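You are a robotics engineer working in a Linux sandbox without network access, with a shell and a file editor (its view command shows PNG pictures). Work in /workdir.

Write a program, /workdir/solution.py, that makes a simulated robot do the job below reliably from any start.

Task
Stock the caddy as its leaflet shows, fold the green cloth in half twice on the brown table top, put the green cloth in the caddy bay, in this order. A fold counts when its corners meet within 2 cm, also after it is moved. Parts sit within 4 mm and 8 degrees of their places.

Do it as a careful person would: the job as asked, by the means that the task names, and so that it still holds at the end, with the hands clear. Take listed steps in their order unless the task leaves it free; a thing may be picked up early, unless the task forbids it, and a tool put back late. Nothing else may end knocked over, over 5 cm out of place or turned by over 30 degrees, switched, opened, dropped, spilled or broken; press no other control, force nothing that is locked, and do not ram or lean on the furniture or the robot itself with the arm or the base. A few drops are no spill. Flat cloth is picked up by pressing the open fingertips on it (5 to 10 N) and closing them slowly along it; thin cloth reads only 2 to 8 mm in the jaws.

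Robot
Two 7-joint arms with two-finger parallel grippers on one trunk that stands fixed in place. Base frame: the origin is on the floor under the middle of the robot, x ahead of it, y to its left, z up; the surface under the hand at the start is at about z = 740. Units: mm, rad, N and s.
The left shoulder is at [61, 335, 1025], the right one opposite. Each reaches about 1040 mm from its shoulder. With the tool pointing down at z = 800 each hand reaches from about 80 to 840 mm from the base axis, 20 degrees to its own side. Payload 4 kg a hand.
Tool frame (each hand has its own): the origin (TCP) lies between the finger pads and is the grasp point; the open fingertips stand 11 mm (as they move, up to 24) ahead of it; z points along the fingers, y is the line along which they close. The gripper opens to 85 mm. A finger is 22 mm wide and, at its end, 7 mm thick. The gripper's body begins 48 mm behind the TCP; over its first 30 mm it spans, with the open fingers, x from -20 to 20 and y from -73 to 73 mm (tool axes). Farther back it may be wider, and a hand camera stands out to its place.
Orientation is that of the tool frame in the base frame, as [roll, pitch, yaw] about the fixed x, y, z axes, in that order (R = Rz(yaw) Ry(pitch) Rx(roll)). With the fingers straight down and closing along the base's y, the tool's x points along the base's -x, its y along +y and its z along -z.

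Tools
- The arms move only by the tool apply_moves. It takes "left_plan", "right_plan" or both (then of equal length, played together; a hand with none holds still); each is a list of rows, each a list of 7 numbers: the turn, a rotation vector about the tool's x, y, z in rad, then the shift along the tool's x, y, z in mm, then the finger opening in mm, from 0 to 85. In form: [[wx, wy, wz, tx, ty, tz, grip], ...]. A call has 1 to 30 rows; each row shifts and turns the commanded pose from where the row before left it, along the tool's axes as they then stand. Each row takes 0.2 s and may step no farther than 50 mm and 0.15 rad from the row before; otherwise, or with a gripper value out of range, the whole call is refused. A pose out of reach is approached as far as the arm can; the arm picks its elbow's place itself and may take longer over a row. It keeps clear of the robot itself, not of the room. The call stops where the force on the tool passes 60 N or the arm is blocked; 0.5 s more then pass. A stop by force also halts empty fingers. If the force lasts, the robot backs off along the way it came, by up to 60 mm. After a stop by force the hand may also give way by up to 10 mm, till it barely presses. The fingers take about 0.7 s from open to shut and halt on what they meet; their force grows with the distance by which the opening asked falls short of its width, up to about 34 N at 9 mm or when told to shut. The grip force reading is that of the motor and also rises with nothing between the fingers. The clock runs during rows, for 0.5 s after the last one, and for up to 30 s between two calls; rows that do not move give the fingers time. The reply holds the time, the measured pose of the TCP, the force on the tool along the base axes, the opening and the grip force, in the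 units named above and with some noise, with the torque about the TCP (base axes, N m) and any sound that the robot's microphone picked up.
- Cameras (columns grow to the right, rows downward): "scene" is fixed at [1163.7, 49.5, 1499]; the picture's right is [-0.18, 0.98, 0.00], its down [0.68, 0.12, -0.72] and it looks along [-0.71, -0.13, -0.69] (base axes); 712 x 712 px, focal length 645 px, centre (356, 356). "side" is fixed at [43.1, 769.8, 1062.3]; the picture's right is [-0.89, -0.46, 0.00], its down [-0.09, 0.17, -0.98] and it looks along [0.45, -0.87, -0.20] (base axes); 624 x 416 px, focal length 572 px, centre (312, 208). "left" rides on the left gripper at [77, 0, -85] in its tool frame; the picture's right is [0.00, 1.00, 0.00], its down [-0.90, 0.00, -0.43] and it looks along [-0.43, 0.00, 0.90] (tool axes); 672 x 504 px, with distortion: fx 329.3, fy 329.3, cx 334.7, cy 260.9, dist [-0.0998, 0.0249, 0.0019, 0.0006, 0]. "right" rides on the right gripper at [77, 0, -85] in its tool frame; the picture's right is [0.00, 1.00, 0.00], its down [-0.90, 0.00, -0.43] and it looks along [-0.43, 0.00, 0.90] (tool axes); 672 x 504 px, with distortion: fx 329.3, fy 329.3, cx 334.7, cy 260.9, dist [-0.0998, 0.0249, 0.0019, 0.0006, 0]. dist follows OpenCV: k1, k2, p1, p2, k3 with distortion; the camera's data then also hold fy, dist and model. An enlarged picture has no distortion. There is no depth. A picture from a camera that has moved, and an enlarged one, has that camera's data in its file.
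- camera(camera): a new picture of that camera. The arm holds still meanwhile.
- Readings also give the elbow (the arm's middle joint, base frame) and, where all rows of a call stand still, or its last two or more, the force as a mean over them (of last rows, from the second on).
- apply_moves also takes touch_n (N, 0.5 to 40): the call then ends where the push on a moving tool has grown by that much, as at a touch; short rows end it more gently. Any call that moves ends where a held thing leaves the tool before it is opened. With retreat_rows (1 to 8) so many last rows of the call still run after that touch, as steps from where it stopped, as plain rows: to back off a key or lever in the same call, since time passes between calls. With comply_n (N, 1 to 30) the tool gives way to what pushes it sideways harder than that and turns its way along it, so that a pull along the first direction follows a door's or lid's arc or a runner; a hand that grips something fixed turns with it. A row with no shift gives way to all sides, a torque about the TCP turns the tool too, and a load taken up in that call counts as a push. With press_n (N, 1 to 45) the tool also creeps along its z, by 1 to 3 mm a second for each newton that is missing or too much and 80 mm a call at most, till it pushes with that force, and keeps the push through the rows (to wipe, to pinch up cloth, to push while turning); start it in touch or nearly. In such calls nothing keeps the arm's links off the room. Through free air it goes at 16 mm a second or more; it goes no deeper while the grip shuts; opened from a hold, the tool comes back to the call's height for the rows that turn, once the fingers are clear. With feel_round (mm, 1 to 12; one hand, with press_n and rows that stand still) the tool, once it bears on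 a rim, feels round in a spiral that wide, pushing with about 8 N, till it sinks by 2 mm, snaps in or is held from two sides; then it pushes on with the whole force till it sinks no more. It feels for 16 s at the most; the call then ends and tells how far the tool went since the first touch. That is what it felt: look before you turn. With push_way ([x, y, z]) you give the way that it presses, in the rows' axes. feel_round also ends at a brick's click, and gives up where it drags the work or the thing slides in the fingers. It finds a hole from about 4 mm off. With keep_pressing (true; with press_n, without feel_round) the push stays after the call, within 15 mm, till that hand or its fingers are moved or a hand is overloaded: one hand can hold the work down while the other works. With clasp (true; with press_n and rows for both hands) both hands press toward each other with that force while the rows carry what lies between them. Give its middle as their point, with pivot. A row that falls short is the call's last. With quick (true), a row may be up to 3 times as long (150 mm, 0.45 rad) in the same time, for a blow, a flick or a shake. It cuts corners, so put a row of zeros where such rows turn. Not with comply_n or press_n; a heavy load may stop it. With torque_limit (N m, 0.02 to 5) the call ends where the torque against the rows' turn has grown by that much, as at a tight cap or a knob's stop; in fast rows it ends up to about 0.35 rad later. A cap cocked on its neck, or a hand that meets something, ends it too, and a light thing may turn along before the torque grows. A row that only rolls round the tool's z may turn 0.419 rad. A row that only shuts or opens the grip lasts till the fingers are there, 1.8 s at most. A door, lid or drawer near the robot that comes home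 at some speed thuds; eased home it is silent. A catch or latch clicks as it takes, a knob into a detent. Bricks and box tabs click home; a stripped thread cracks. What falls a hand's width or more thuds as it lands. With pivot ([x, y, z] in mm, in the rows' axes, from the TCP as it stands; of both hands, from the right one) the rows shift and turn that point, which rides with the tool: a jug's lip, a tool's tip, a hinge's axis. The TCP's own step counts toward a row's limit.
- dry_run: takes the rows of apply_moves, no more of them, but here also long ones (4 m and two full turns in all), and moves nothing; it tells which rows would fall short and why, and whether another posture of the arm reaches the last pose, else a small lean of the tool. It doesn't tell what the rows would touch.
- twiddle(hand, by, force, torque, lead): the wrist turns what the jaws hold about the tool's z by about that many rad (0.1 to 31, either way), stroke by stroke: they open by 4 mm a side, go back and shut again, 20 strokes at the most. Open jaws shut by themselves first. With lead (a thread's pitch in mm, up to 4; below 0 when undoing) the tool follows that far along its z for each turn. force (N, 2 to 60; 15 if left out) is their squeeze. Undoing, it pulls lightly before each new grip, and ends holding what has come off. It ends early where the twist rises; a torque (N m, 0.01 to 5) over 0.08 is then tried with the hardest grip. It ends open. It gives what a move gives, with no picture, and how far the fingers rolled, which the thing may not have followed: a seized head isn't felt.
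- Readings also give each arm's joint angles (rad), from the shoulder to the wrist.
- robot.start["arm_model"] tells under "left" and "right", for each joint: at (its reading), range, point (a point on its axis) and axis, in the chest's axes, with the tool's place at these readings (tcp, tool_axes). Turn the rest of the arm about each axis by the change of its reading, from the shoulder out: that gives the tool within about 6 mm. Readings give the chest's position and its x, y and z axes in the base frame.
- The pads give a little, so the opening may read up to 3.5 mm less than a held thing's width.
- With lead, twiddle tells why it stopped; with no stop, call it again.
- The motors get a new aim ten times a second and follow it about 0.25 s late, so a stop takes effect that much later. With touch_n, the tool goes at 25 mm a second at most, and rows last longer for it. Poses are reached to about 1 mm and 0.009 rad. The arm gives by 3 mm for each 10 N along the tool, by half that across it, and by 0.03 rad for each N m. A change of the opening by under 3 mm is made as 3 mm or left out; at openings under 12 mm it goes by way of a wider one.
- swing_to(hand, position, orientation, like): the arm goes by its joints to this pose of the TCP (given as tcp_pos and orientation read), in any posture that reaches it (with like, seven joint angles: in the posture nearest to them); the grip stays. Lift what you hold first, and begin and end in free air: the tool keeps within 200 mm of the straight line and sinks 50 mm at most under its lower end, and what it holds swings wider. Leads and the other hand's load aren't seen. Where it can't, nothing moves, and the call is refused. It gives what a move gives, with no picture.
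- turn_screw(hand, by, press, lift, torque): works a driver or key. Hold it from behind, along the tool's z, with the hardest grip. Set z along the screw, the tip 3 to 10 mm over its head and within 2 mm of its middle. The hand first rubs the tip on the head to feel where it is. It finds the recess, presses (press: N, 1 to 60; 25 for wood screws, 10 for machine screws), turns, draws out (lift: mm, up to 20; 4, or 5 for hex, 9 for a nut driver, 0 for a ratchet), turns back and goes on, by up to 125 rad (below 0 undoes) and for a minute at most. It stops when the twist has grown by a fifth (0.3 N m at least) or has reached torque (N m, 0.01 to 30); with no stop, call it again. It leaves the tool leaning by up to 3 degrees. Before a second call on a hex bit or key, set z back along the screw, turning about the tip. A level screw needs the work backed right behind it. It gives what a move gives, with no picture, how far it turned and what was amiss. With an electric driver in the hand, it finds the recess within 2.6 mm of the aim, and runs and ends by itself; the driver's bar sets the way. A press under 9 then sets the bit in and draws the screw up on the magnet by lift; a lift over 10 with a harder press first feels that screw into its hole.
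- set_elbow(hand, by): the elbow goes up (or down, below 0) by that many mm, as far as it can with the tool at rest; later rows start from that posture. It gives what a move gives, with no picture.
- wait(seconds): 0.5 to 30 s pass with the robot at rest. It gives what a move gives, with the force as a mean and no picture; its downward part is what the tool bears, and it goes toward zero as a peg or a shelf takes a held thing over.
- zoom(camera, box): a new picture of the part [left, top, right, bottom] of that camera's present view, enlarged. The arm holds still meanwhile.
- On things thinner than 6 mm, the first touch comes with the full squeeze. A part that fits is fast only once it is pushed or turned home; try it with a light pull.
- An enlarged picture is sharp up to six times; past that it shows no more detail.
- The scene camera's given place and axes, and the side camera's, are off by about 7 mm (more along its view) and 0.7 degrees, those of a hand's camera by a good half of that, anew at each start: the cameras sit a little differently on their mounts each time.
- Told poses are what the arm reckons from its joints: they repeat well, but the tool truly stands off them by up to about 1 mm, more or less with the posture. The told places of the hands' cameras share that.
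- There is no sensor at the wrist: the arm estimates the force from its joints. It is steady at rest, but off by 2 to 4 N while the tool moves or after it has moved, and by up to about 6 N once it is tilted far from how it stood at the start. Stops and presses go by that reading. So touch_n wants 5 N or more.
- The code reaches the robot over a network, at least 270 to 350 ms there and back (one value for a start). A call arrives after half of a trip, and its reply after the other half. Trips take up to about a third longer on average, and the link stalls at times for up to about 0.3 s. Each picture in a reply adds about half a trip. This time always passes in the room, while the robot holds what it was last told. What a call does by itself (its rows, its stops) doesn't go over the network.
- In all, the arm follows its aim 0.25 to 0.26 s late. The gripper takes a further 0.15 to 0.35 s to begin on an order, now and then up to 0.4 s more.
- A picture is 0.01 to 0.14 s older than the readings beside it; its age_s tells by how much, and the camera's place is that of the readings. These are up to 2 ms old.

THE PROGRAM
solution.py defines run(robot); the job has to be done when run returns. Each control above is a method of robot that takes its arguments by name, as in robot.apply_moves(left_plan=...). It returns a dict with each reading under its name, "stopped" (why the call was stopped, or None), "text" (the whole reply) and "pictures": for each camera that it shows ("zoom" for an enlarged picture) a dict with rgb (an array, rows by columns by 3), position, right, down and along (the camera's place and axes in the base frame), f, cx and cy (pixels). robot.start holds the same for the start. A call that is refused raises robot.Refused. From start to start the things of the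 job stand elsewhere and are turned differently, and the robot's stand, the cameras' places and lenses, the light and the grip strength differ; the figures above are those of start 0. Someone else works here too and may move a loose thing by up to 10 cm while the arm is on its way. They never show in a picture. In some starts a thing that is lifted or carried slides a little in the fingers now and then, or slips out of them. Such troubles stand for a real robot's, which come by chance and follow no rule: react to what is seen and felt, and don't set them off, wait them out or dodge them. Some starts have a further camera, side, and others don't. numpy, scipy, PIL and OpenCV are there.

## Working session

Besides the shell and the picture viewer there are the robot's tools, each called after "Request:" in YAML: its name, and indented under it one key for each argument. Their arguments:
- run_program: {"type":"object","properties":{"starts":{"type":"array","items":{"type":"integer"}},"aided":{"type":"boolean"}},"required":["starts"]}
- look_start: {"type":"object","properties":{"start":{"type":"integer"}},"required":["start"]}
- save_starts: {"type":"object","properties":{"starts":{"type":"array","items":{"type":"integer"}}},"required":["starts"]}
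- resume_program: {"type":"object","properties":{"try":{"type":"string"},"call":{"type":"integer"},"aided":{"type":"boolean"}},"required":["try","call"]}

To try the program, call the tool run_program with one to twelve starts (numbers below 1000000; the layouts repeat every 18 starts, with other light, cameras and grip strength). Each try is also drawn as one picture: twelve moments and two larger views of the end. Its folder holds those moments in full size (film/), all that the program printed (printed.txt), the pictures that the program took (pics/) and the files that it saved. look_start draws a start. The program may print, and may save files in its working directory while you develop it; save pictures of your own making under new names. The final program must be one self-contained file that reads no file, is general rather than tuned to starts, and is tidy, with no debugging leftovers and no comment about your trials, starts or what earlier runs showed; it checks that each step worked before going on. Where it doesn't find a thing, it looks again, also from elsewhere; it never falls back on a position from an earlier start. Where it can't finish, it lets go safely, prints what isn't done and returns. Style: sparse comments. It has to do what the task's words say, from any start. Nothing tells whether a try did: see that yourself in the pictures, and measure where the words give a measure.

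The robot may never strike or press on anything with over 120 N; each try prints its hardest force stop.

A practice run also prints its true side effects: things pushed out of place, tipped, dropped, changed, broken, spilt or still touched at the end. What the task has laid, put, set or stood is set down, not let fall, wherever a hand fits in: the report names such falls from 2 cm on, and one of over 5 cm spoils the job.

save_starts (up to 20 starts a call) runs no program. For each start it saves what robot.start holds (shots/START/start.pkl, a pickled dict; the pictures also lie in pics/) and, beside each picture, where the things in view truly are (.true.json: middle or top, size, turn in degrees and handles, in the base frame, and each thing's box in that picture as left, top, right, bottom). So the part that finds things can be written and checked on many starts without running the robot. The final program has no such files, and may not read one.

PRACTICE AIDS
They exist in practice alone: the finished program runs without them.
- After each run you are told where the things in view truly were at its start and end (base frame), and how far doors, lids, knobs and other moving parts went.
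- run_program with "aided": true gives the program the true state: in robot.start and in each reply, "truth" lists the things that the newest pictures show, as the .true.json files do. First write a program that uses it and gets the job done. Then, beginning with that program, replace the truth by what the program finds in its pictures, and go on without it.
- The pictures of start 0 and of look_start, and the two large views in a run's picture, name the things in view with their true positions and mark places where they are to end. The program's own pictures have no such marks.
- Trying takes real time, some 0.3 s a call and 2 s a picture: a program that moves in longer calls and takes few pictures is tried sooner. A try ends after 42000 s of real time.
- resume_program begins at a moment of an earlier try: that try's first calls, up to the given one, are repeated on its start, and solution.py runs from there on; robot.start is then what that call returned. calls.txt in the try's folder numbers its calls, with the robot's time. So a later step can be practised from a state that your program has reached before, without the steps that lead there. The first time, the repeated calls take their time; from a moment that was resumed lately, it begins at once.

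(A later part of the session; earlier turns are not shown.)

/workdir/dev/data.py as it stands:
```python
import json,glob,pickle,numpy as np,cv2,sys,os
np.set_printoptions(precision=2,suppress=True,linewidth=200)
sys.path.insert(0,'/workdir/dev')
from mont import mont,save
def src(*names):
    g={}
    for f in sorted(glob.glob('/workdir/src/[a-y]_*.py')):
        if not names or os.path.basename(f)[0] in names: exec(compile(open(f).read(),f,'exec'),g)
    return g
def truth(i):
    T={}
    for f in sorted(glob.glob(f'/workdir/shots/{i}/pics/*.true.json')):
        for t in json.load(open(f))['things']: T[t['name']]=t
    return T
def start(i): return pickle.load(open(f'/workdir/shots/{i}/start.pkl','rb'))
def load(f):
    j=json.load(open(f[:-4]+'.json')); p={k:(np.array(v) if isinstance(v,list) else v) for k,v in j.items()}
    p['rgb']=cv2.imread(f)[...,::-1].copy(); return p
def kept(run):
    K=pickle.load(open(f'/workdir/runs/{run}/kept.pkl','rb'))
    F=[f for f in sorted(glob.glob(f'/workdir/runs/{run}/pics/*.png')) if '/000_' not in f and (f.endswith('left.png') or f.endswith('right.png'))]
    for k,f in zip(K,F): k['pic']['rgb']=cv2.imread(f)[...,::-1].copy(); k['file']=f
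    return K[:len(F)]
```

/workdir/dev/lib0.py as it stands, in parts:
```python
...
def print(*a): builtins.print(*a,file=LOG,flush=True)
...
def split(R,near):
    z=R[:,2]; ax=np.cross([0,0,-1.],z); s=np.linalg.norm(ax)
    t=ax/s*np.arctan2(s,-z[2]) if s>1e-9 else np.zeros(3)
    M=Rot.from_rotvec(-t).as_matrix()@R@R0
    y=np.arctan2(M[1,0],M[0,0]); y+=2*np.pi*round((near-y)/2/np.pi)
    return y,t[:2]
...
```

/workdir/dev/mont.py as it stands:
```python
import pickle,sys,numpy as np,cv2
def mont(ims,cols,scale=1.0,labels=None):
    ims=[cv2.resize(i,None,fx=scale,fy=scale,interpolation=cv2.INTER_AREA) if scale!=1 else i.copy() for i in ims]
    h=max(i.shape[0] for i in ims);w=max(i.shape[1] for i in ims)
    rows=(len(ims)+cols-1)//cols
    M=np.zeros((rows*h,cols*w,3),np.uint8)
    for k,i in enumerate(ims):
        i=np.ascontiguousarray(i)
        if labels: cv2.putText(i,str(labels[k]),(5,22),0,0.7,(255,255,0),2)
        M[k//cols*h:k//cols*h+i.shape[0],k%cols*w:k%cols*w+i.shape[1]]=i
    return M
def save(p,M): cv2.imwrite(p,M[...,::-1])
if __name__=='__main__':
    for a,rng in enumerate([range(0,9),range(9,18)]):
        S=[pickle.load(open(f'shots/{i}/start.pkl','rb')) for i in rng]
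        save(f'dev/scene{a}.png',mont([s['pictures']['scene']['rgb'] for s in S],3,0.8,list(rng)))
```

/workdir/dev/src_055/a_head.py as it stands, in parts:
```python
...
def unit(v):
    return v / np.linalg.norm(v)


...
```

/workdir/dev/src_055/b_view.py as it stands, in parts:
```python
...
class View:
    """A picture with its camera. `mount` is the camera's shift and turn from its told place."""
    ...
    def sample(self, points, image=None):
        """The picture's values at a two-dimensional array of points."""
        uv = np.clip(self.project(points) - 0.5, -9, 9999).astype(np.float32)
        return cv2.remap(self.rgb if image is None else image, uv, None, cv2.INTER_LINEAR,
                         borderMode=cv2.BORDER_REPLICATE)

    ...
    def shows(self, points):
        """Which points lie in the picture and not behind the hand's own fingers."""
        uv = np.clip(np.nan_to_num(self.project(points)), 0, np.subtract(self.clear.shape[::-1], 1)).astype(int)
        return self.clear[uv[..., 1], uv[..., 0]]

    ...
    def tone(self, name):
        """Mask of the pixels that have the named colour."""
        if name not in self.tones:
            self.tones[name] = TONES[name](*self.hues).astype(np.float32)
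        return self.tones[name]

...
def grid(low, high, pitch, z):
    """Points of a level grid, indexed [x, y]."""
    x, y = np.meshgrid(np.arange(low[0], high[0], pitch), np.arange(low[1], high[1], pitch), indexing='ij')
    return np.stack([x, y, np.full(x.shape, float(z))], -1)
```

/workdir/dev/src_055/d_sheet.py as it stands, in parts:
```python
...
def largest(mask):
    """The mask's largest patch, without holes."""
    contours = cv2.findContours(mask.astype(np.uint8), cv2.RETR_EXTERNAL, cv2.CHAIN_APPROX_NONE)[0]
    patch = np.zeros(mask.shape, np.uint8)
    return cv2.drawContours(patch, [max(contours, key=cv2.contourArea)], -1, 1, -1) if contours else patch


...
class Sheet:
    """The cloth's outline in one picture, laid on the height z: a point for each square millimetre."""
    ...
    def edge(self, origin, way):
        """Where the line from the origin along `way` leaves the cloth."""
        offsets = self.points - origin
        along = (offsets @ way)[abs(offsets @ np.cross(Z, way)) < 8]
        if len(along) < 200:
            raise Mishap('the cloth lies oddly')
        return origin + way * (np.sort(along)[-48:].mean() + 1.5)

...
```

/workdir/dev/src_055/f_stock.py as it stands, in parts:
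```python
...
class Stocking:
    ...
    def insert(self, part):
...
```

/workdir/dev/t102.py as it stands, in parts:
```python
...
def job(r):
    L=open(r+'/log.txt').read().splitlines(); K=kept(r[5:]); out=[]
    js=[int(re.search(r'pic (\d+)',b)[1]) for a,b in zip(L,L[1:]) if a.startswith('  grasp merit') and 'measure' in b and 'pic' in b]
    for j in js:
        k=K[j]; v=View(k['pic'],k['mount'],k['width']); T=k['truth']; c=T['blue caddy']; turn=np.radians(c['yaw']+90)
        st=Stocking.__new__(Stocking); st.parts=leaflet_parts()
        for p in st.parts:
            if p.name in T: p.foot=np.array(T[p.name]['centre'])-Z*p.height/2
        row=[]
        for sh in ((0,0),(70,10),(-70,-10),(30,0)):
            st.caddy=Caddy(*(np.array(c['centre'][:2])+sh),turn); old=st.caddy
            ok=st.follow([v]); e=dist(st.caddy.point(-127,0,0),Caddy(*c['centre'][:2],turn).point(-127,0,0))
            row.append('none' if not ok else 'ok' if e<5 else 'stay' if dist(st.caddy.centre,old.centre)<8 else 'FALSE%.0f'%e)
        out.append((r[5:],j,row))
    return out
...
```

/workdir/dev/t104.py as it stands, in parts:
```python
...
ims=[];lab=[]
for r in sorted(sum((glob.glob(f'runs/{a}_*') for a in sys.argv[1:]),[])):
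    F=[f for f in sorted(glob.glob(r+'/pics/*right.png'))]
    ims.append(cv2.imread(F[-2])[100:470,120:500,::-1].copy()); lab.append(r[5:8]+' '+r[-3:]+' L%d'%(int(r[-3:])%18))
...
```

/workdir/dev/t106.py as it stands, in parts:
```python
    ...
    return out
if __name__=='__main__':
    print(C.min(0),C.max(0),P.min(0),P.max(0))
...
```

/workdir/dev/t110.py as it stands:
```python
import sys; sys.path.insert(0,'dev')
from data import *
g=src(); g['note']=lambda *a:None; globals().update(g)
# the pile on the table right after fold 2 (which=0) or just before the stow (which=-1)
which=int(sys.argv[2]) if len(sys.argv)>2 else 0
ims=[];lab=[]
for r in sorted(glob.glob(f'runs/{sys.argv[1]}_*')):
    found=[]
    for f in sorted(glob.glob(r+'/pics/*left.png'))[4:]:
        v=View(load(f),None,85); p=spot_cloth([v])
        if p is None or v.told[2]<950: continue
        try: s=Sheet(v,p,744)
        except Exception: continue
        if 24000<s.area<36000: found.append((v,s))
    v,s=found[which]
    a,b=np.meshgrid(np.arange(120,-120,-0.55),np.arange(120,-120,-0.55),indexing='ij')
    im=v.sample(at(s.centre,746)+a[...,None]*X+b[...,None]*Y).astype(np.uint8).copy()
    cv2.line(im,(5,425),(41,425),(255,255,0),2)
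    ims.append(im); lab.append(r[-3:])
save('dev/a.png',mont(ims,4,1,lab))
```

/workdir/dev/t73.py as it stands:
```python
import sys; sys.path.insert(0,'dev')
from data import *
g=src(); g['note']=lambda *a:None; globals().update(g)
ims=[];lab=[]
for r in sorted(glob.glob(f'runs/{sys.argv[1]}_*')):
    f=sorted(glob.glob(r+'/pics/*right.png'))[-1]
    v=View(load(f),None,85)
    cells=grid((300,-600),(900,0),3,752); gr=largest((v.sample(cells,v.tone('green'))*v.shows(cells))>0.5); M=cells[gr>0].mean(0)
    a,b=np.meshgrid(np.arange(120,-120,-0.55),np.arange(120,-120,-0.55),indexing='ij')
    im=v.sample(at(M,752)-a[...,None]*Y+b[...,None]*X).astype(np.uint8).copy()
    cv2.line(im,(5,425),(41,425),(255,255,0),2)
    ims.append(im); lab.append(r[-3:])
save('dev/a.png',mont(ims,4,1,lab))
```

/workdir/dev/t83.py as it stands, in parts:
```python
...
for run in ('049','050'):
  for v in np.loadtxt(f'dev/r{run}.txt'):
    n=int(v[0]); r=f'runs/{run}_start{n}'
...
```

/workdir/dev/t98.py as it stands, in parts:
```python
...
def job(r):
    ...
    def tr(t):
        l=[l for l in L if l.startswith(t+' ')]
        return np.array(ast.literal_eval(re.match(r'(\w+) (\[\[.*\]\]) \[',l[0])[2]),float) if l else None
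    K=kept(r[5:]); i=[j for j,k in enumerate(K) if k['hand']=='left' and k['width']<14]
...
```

View /workdir/dev/a.png

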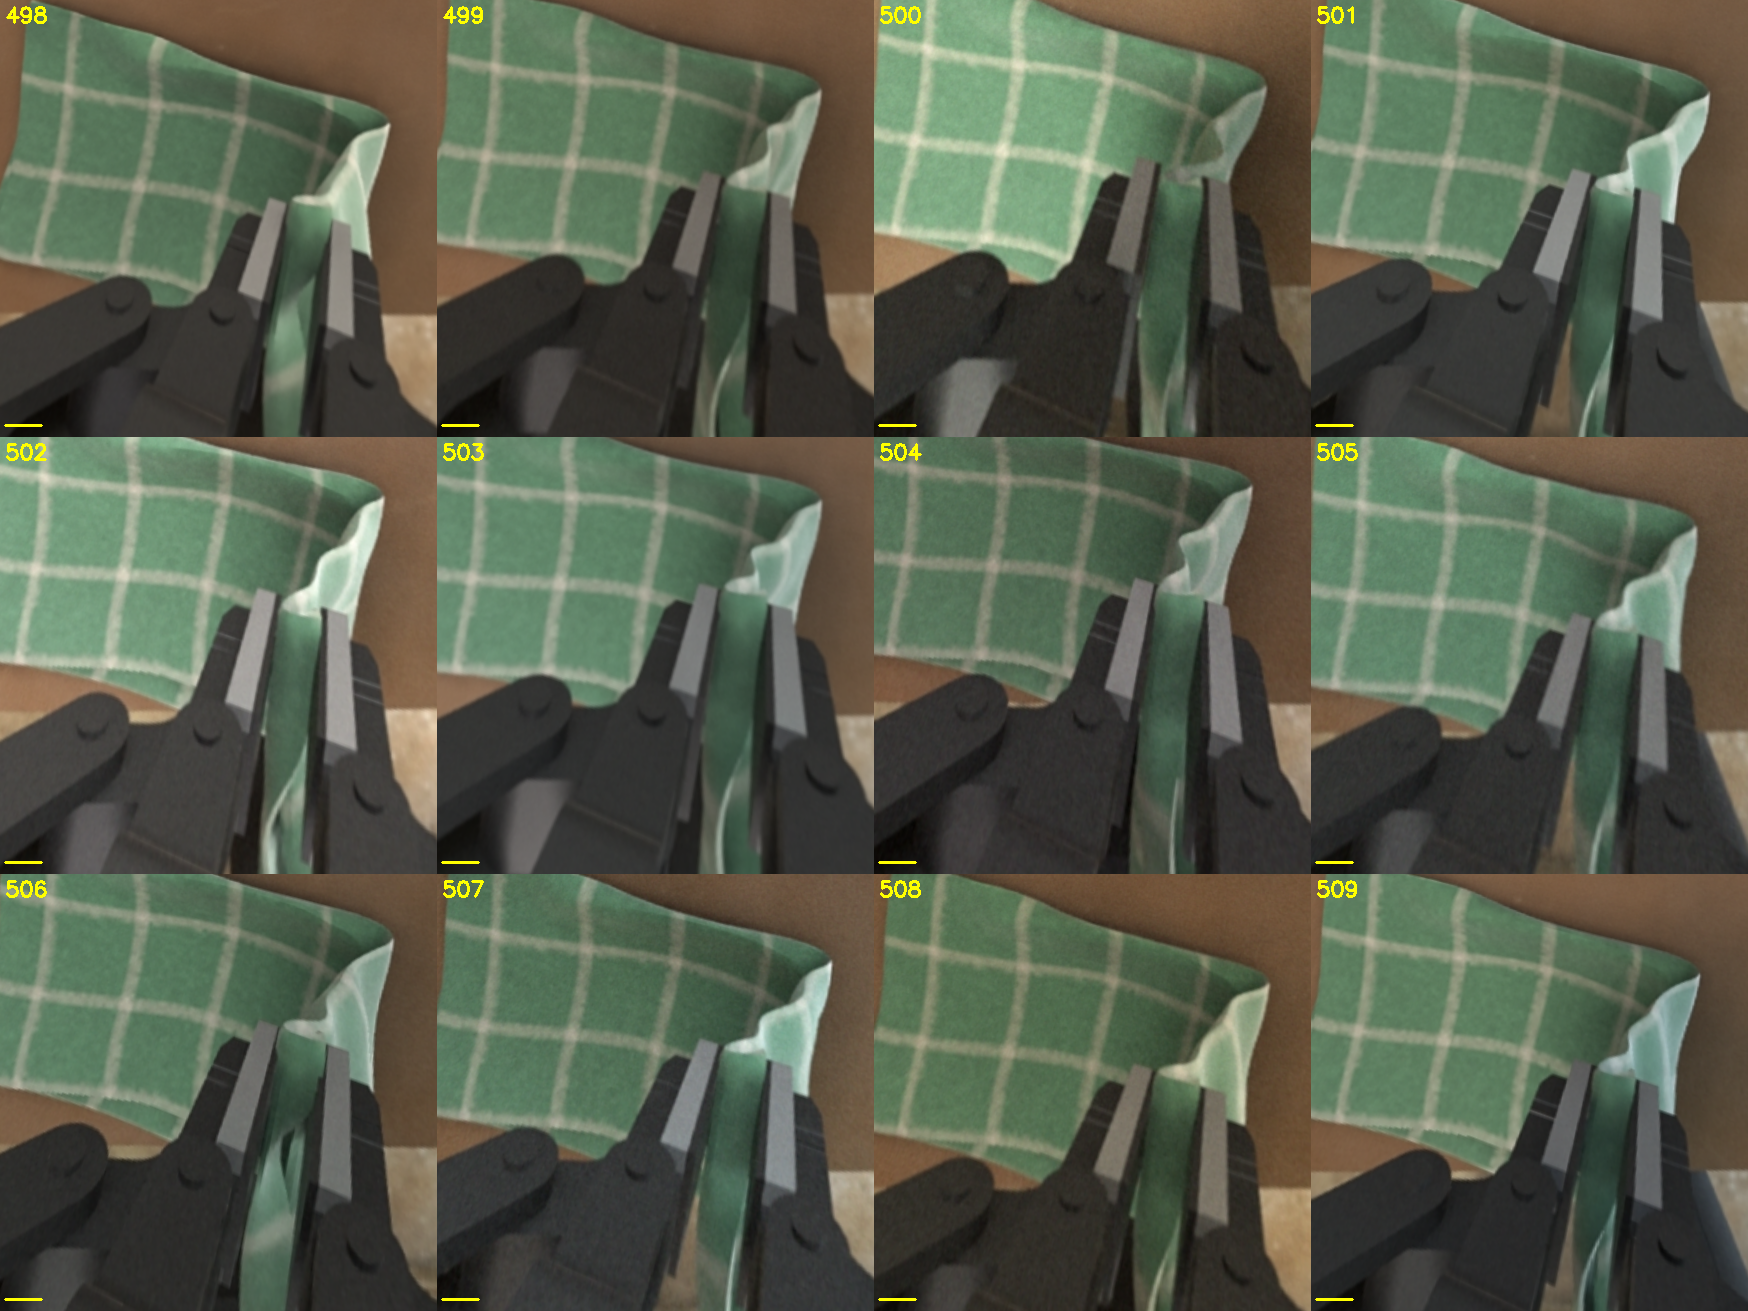

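```bash
cd /workdir; sed -i 's/v.told\[2\]<950/v.told[2]<1030/' dev/t110.py; python3 dev/t110.py 055 0;  cp dev/a.png dev/b.png; python3 dev/t110.py 055 -1
```

```text
(no output)
```

View /workdir/dev/b.png

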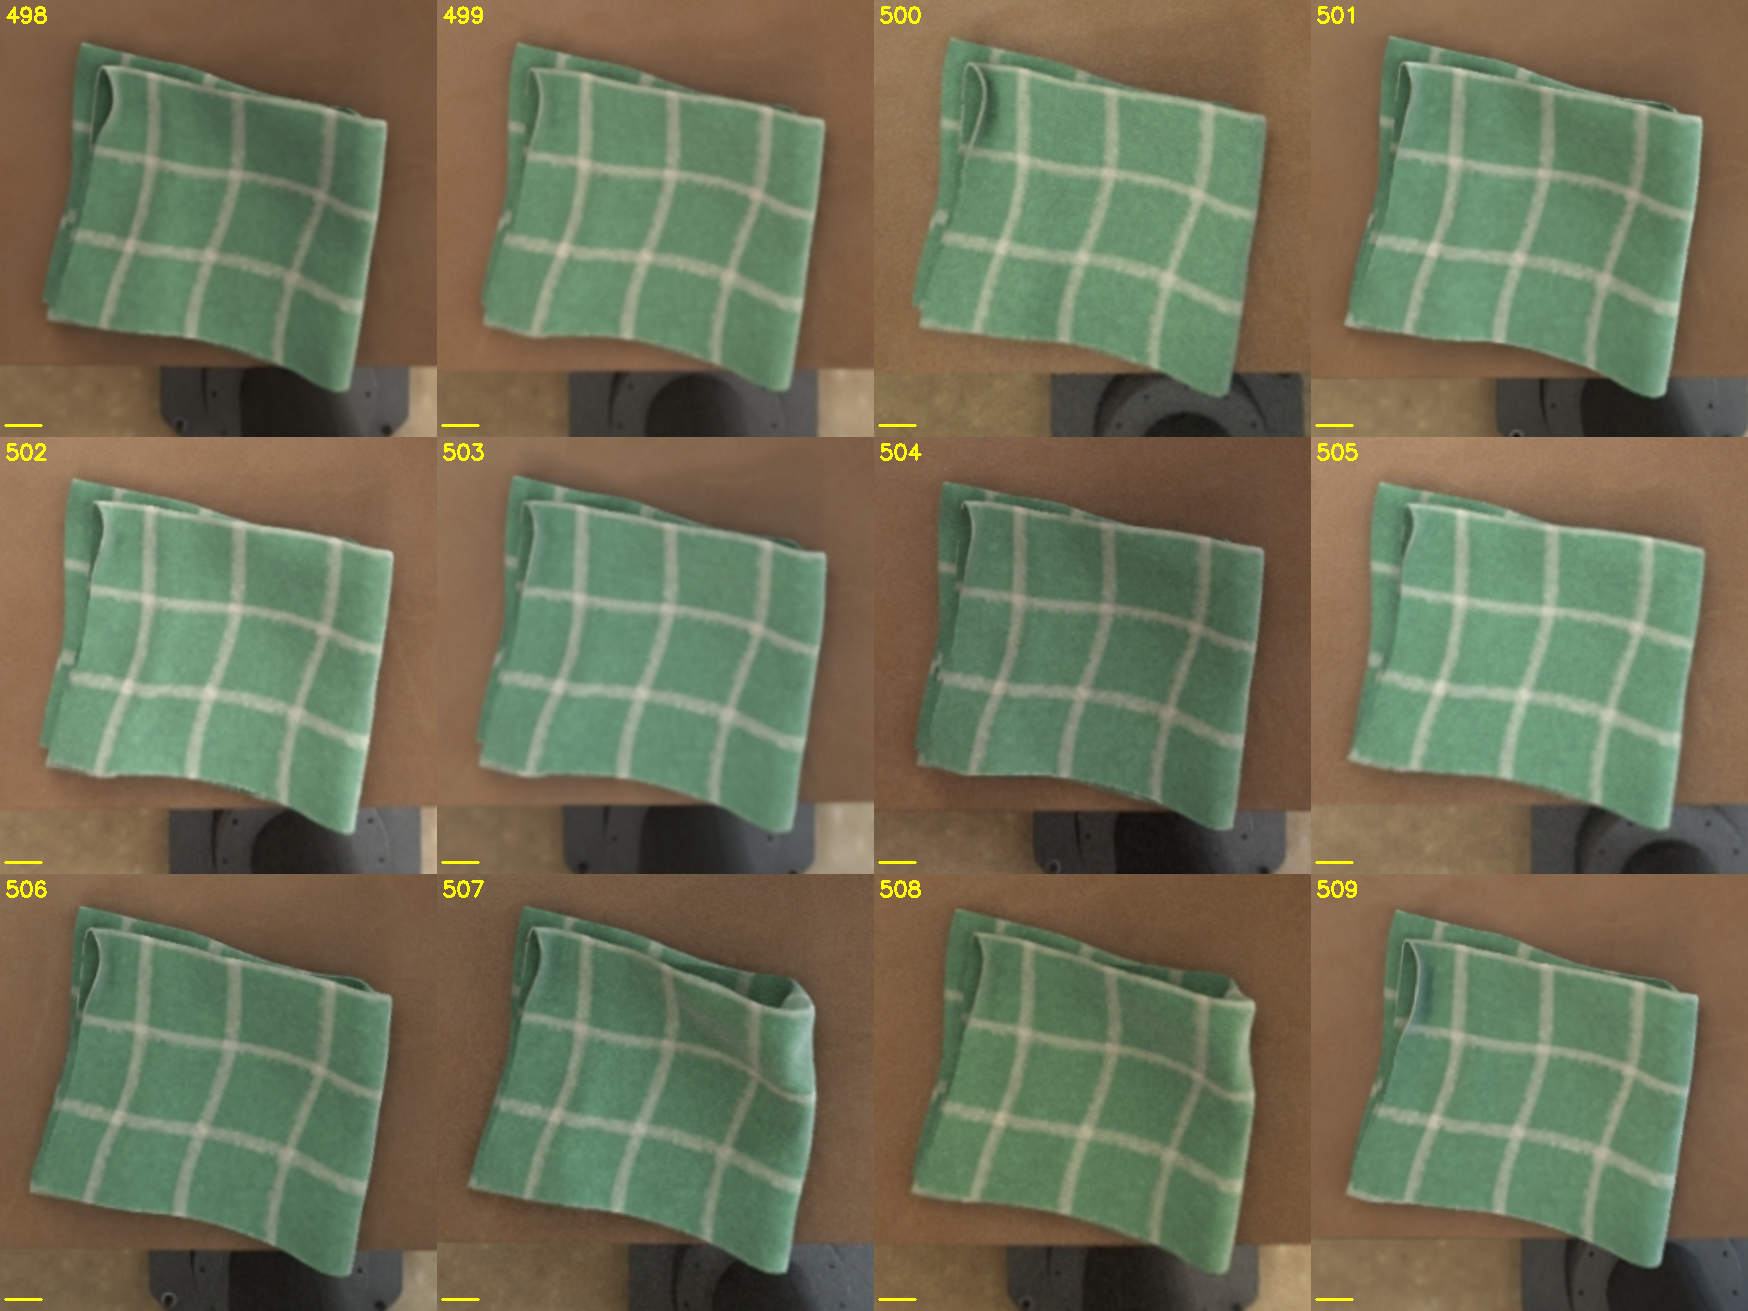

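View /workdir/dev/a.png

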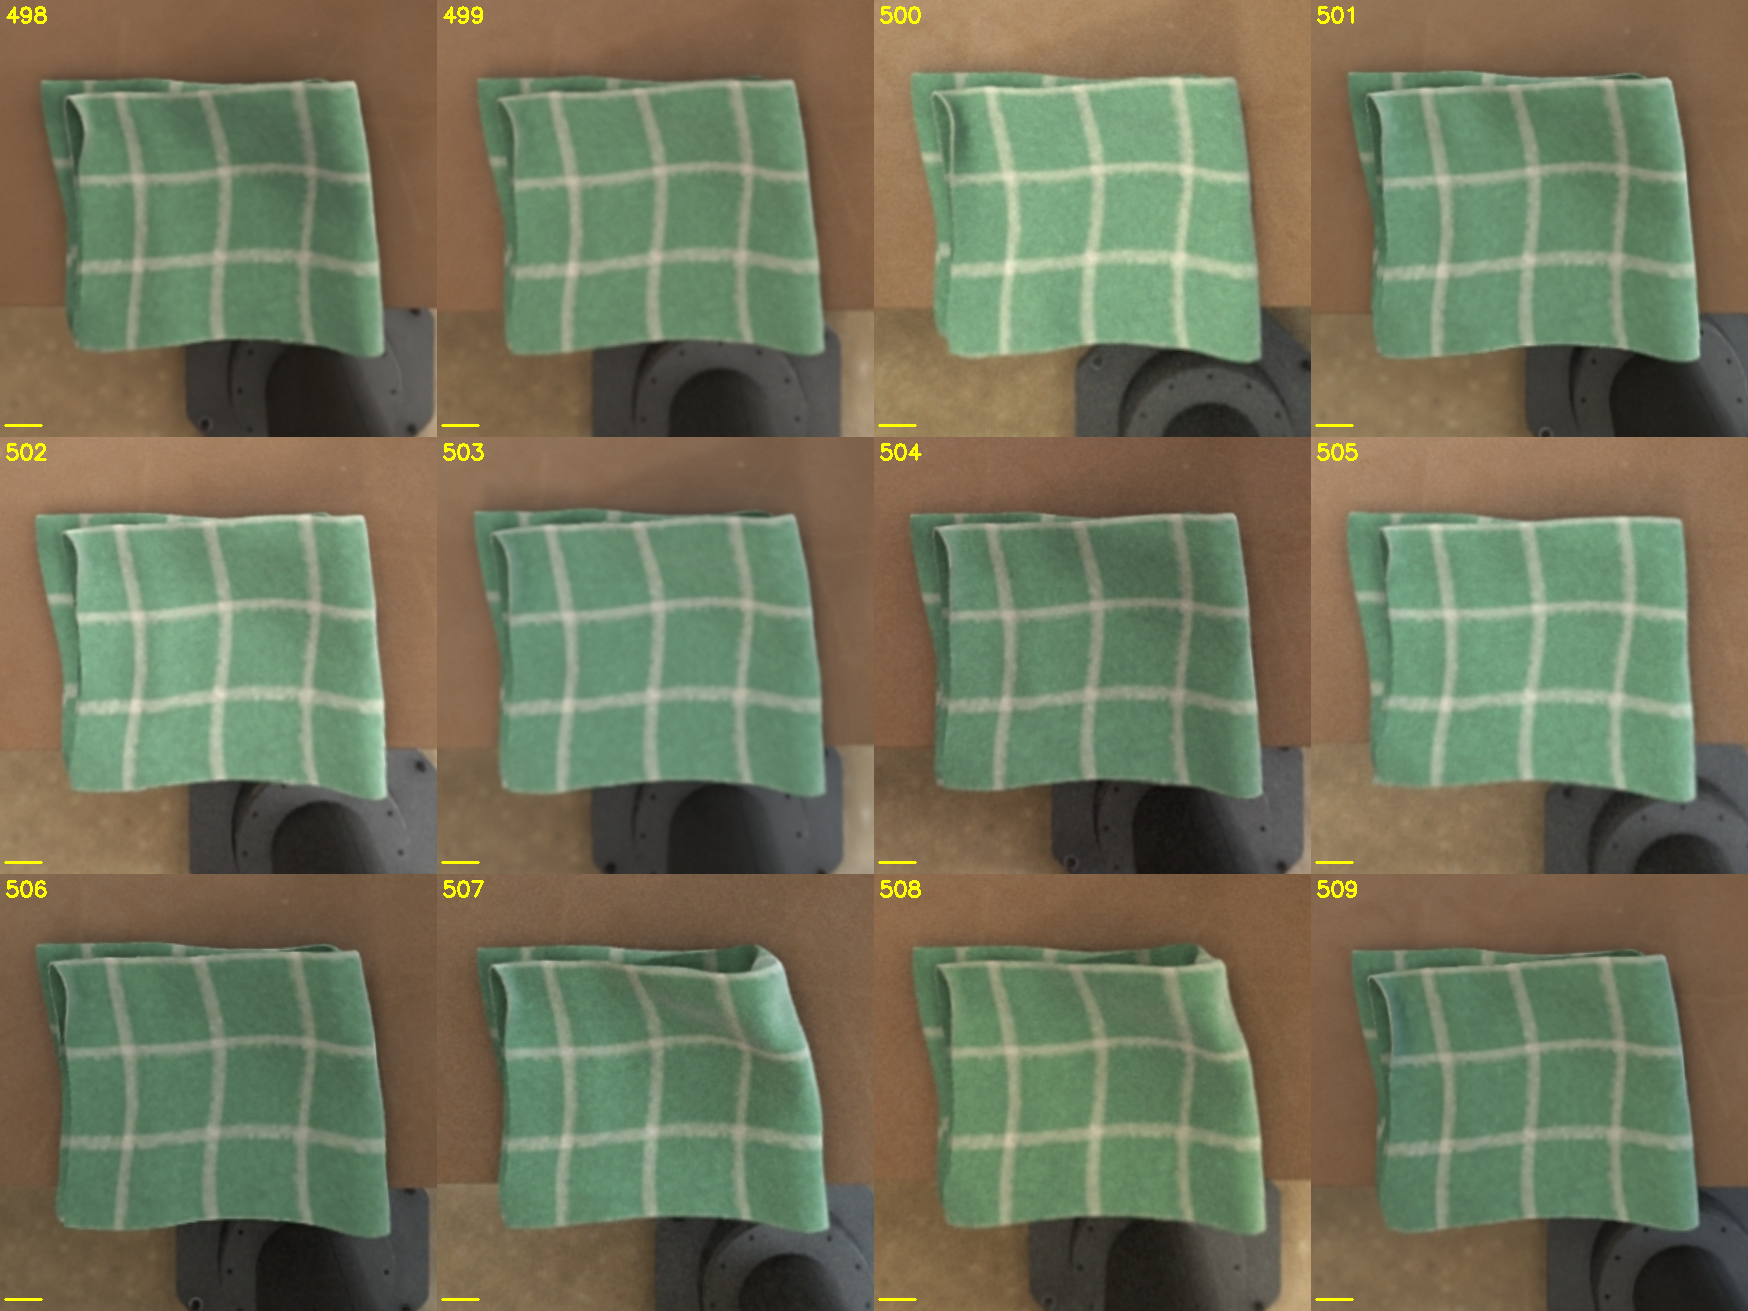

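```bash
cd /workdir; cat > dev/t111.py <<'E'
import sys,re,ast,itertools; sys.path.insert(0,'dev')
from data import *
g=src(); g['note']=lambda *a:None; globals().update(g)
from scipy.ndimage import gaussian_filter1d
def bay_corners(r):
    n=int(r.split('start')[1]); run=r[5:8]
    if os.path.exists(f'dev/r{run}.txt'):
        for l in open(f'dev/r{run}.txt'):
            v=list(map(float,l.split()))
            if int(v[0])==n: return np.array(v[13:25]).reshape(4,3)
    if os.path.exists(r+'/log.txt'):
        for l in open(r+'/log.txt'):
            if l.startswith('bay [['): return np.array(ast.literal_eval(re.match(r'(\w+) (\[\[.*\]\]) \[',l)[2]),float)
def crease(r):
    f=sorted(glob.glob(r+'/pics/*right.png'))[-1]
    v=View(load(f),None,85)
    cells=grid((300,-600),(900,0),3,752); gr=largest((v.sample(cells,v.tone('green'))*v.shows(cells))>0.5); M=cells[gr>0].mean(0)
    s=Sheet(v,M,749,160); P=s.points
    way=unit(X-Y); c=P[np.argpartition(P@way,-12)[-12:]].mean(0)+1.8*way
    i=np.linspace(s.edge(c-30*X+40*Y,-Y),s.edge(c-120*X+40*Y,-Y),2); a=unit(i[0]-i[1]); out=np.cross(Z,a)
    t=np.arange(-6,42,.25); d=np.arange(12,24.)
    L=v.sample(c-t[None,:,None]*a+d[:,None,None]*out+3*Z,v.shades)[...,1].mean(0)
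    sl=gaussian_filter1d(L,3,order=1); sl[t<6]=-9
    k=np.argmax(sl)
    return v,M,c,a,out,t[k],sl[k]*10
if __name__=='__main__':
    ims=[];lab=[];R=[]
    for r in sorted(sum((glob.glob(f'runs/{a}_*') for a in sys.argv[1:]),[])):
        try: v,M,c,a,out,gp,q=crease(r)
        except Exception as e: print(r,e); continue
        B=bay_corners(r)
        if B is None: continue
        f=lambda p:np.array([-p@out,p@a])
        D=f(B[:2].mean(0)-B[2:].mean(0)); own=max(np.linalg.norm(p-q) for p in B for q in B)
        row=[gp,own,*D,*f(B[0]-B[3]),*f(B[1]-B[2]),*f(B[0]-B[1]),*f(B[3]-B[2])]; R.append(row)
        print(r[5:8],r[-3:],'%2d'%(int(r[-3:])%18),' '.join('%5.1f'%x for x in row))
        p,q=np.meshgrid(np.arange(-15,45,.3),np.arange(-15,60,.3),indexing='ij')
        im=v.sample(c+3*Z+p[...,None]*out-q[...,None]*a).astype(np.uint8).copy()
        for x in (0,gp): cv2.line(im,(int((x+15)/.3),20),(int((x+15)/.3),44),(255,0,0),1)
        ims.append(im); lab.append(r[5:8]+' '+r[-3:]+' %.0f'%gp)
    print('           crease own   u     s  | inner     | outer     | c0-c1     | c3-c2')
    R=np.array(R); print('          ',' '.join('%5.1f'%x for x in R.mean(0))); print('          ',' '.join('%5.1f'%x for x in R.std(0)))
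    np.save('dev/t111.npy',R); save('dev/a.png',mont(ims,min(8,max(4,len(ims)//3)),1,lab))
E
python3 dev/t111.py 052 053 054 055
```

```text
052 434  2  20.5  11.4  -1.4   2.1  -5.7   8.2   2.8  -4.1  -7.7   7.3   0.8  -5.0
052 435  3  18.2   9.9   0.7   2.9  -1.7   9.7   3.2  -3.9  -5.4   7.5  -0.5  -6.1
052 436  4  29.8  13.1  -5.9  -3.2  -7.1   4.8  -4.7 -11.1  -2.3  10.9   0.1  -5.0
052 438  6   9.2  12.4  -7.7   0.8 -10.1   7.1  -5.3  -5.5  -4.8   7.2   0.1  -5.4
052 441  9  21.8   8.7  -1.2   2.2  -4.0   7.6   1.6  -3.2  -5.2   6.7   0.5  -4.1
052 446 14  19.5  15.3  -8.0   1.3 -10.3   8.7  -5.8  -6.2   0.6  14.0   5.0  -0.9
052 447 15  20.5  12.2  -9.4  -1.5 -11.2   4.8  -7.6  -7.7  -3.8   8.4  -0.1  -4.1
052 449 17  14.0  10.7  -1.9   3.0  -5.2   9.3   1.3  -3.4  -5.6   7.3   0.9  -5.3
052 450  0  20.8  12.8  -4.9  -4.7  -8.8   1.6  -1.0 -11.0  -8.6   8.7  -0.7  -3.9
052 451  1  18.2  11.8   4.1   5.1  -1.1   8.2   9.3   2.0  -8.2   7.9   2.2   1.8
052 455  5  21.2  16.2   2.1   9.9  -1.1  16.1   5.2   3.7  -4.5   9.3   1.8  -3.1
052 457  7  17.8  12.4  -0.6   5.1  -2.0  12.2   0.8  -2.1  -3.2   9.3  -0.4  -5.0
053 474  6  12.8  10.3   0.2   2.1  -2.4   8.3   2.8  -4.2  -4.2   8.9   0.9  -3.5
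053 475  7  19.2  10.4   1.3   4.3  -1.2  10.4   3.8  -1.7  -3.7   7.8   1.3  -4.3
053 476  8  16.8  12.7  -0.4   6.1  -2.8  12.3   2.0  -0.2  -5.3   7.6  -0.5  -5.0
053 477  9  13.0  12.2   1.9   5.2   0.1  12.2   3.8  -1.7  -5.9   7.1  -2.2  -6.7
053 478 10  20.2  11.6   0.1   1.5  -2.6   8.2   2.7  -5.2  -6.5   9.4  -1.2  -3.9
053 479 11  26.8  12.3   0.9  -1.1   0.4   7.0   1.5  -9.1  -1.3  12.1  -0.2  -4.0
053 480 12  23.8  11.4   0.5  -0.5  -1.9   7.0   2.9  -8.0  -4.9  10.1  -0.1  -5.0
053 481 13  12.8  10.0  -1.9   0.9  -3.8   6.8   0.0  -5.1  -5.8   7.2  -1.9  -4.7
053 482 14  20.8  12.4   0.5   6.0  -1.0  12.3   2.0  -0.3  -2.5   9.5   0.5  -3.1
053 483 15  11.2  11.0  -0.6   4.7  -2.0  10.6   0.8  -1.2  -4.7   7.0  -1.9  -4.7
053 484 16  13.0  11.6  -2.2   2.3  -2.7   9.5  -1.7  -4.8  -1.5  11.3  -0.4  -3.0
053 485 17  17.0  12.4  -0.9   4.2  -4.6  10.7   2.7  -2.4  -6.7  10.0   0.6  -3.1
054 486  0  16.2  14.2   2.9   7.2   0.8  14.0   5.1   0.3  -3.9   8.6   0.3  -5.1
054 487  1  28.8  12.2   6.6   0.4   3.6   6.7   9.5  -5.9  -4.0  11.4   1.9  -1.2
054 488  2  18.2  14.0   0.9   5.5   0.6  14.0   1.1  -3.0  -1.3  11.0  -0.8  -6.0
054 489  3  11.0   9.6  -2.2   1.3  -2.3   8.3  -2.0  -5.6  -2.0   9.2  -1.7  -4.7
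054 490  4  19.2  14.0   1.5   5.0   0.0  13.0   3.0  -3.0  -4.0  12.0  -1.0  -4.0
054 491  5  10.8  13.6  -1.8   6.7  -4.7  12.6   1.1   0.9  -3.0   9.4   2.8  -2.3
054 492  6  14.5  14.6  -0.1   8.4  -4.1  13.8   4.0   2.9  -8.4   6.7  -0.2  -4.1
054 493  7  11.0  18.1  -0.4   9.8  -2.2  17.9   1.4   1.7  -2.9   9.9   0.7  -6.3
054 494  8  18.0  16.9  -0.3   8.1  -3.7  16.4   3.0  -0.2  -6.2  10.5   0.5  -6.1
054 495  9  21.5  17.1   5.0   9.3   2.7  16.8   7.4   1.9  -2.4  10.5   2.3  -4.4
054 496 10  16.8  19.5  -0.2  10.6  -1.6  19.3   1.2   1.9  -3.6  11.5  -0.7  -6.0
054 497 11  10.0  19.1   1.5  11.0  -1.0  18.9   4.0   3.1  -5.6   9.9  -0.6  -6.0
055 498 12  22.8  10.1   1.5   0.1   0.7   7.0   2.3  -6.9  -2.4   8.9  -0.8  -5.0
055 499 13  15.0  11.2   0.4   3.5  -0.6  11.2   1.5  -4.2  -2.8  10.4  -0.6  -5.0
055 500 14  21.8   9.9   3.5   4.7  -0.2   8.1   7.2   1.3  -3.3   7.3   4.1   0.6
055 501 15  14.5  10.5  -1.1   3.7  -3.9   9.5   1.8  -2.2  -5.0   8.6   0.6  -3.1
055 502 16  23.2  11.0   2.1   1.9  -0.4   9.0   4.7  -5.3  -3.3  10.2   1.7  -4.1
055 503 17  16.0  12.6   0.6   6.5  -2.9  12.3   4.1   0.6  -6.3   8.6   0.7  -3.1
055 504  0  20.0  12.7   2.2   2.8   0.8  11.0   3.6  -5.3  -4.2  11.3  -1.4  -4.9
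055 505  1  21.2  11.2   1.6   1.4  -0.4   7.1   3.7  -4.3  -4.2  10.4  -0.1  -1.0
055 506  2  18.2  16.2   1.9   6.9  -0.1  16.0   3.9  -2.2  -3.4  10.2   0.5  -8.0
055 507  3  15.8  14.2   3.2   6.9   2.3  13.8   4.1   0.0  -2.2   7.7  -0.5  -6.1
055 508  4  13.2  10.2  -1.1  -0.2  -3.7   6.0   1.5  -6.5  -3.9   9.2   1.2  -3.4
055 509  5  15.5  11.2   1.4   5.9  -0.2  11.0   3.1   0.8  -1.4   8.1   1.9  -2.1
           crease own   u     s  | inner     | outer     | c0-c1     | c3-c2
            17.8  12.7  -0.1   3.9  -2.4  10.6   2.1  -2.8  -4.2   9.3   0.3  -4.1
             4.7   2.5   3.1   3.5   3.2   3.9   3.3   3.6   2.0   1.6   1.4   1.8
```

View /workdir/dev/a.png

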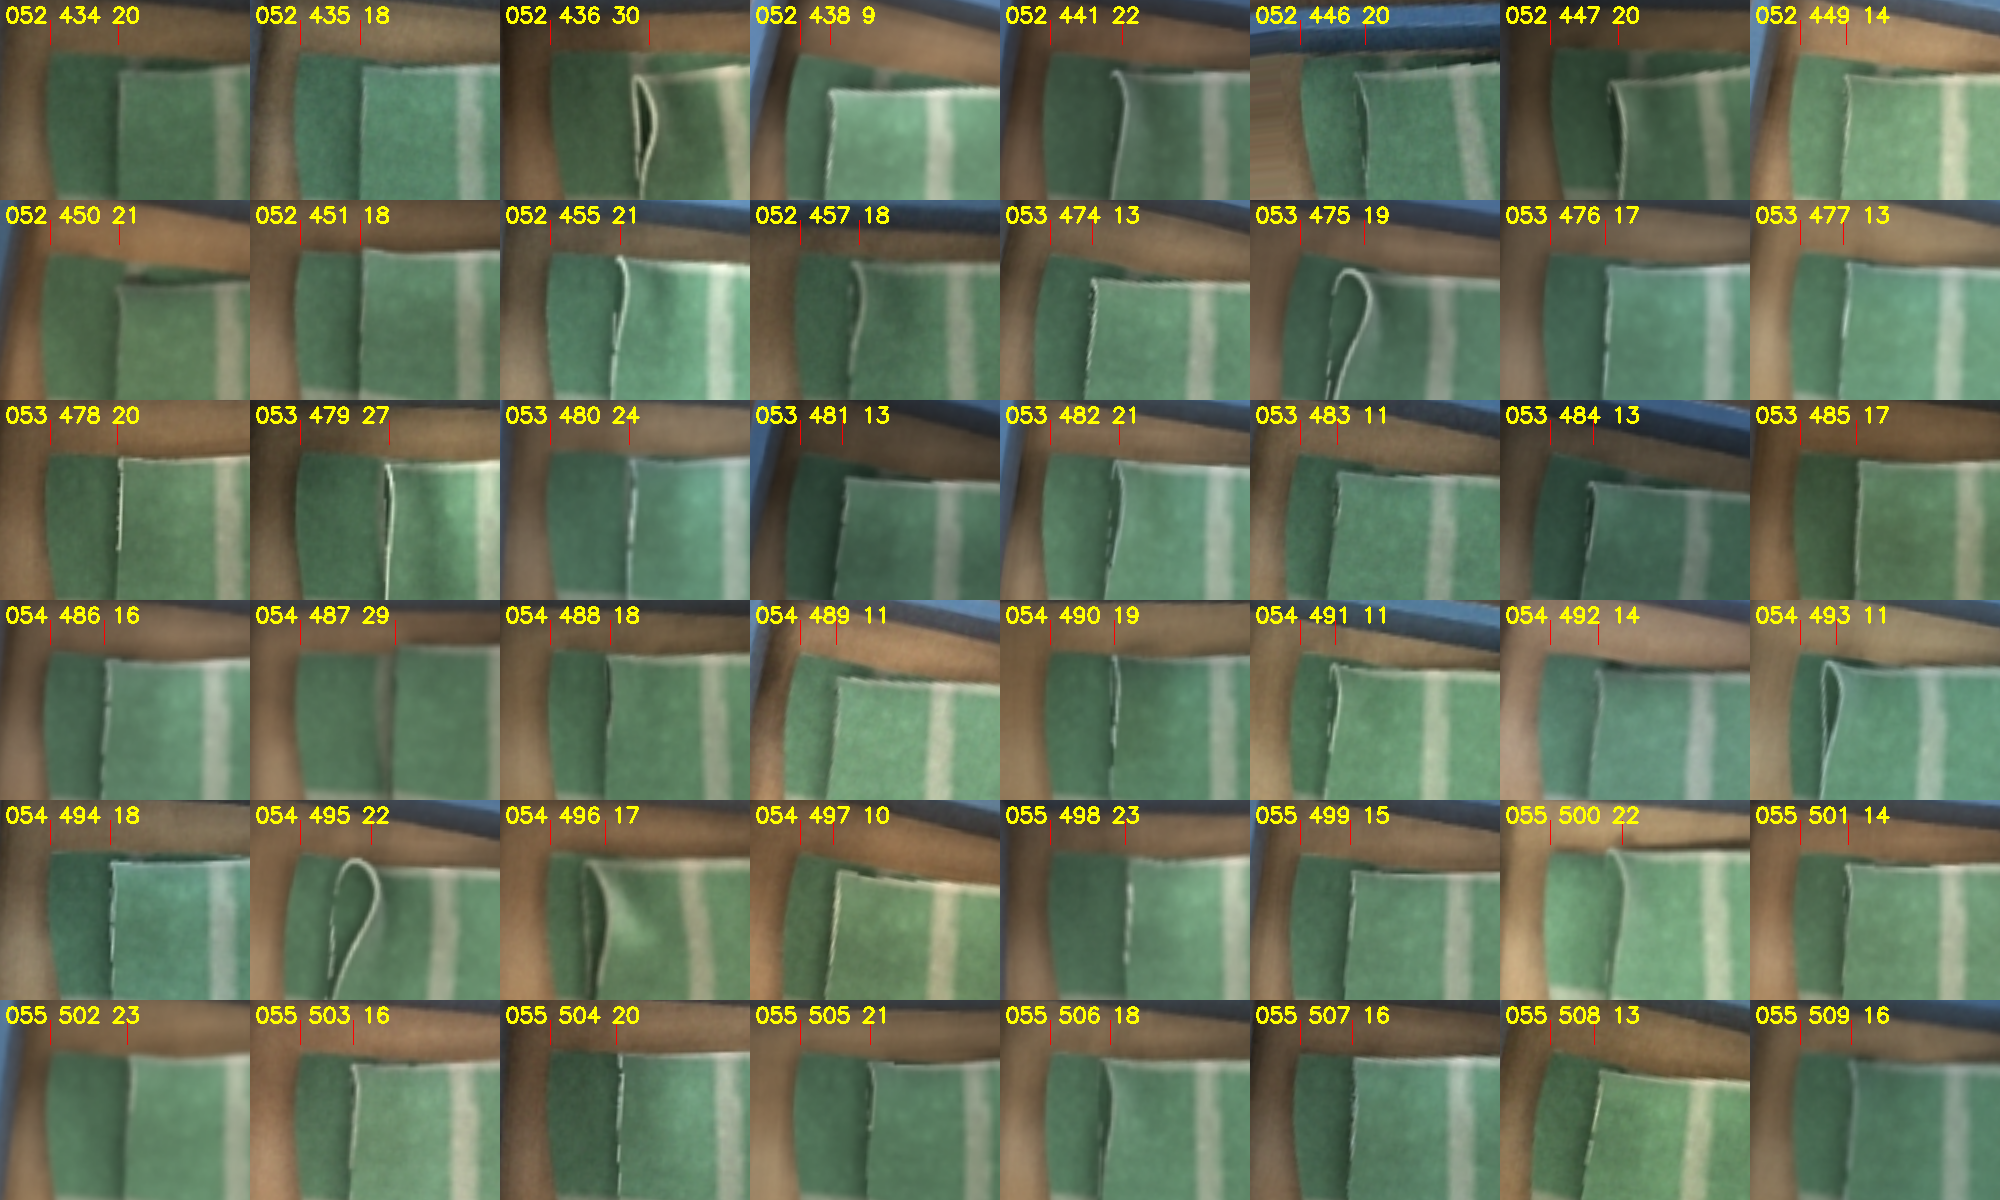

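```bash
cd /workdir; python3 - <<'E'
import numpy as np
np.set_printoptions(precision=2,suppress=True,linewidth=200)
R=np.load('dev/t111.npy'); names='crease own u s in_i in_a out_i out_a t_i t_a b_i b_a'.split()
y=R[:,0]
def reg(cols):
    A=np.c_[np.ones(len(R)),R[:,[names.index(c) for c in cols]]]; x=np.linalg.lstsq(A,y,rcond=None)[0]; r=y-A@x
    print(cols,x,'sd',r.std().round(2)); return r
reg(['s']); r=reg(['s','u']); reg(['s','u','t_a']); reg(['in_a','in_i']); reg(['out_a','out_i']); reg(['s','u','t_a','t_i','b_a','b_i'])
print(r.reshape(4,12))
E
python3 dev/t73.py 053; cp dev/a.png dev/b.png;  python3 dev/t110.py 053 0
```

```text
['s'] [19.75 -0.52] sd 4.3
['s', 'u'] [20.91 -0.8   0.7 ] sd 3.85
['s', 'u', 't_a'] [12.2  -0.77  0.69  0.93] sd 3.54
['in_a', 'in_i'] [25.38 -0.6   0.55] sd 4.11
['out_a', 'out_i'] [13.54 -0.9   0.77] sd 3.67
['s', 'u', 't_a', 't_i', 'b_a', 'b_i'] [ 8.26 -0.89  0.74  0.99 -0.33 -0.5   1.18] sd 3.31
[[ 2.23 -0.84 10.46 -5.59  3.44  5.25  5.01 -3.19 -0.41 -1.48  6.77  1.28]
 [-6.67  0.91  0.96 -5.08  0.48  4.34  2.09 -6.15  4.27 -5.49 -4.51  0.07]
 [-1.01  3.54  1.14 -7.33  1.27 -3.53  0.3  -1.82  3.74  4.47  4.43 -3.2 ]
 [ 0.84 -3.44  2.15 -2.74  2.33 -0.16 -0.2   0.3   1.49 -1.91 -7.09 -1.7 ]]
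```

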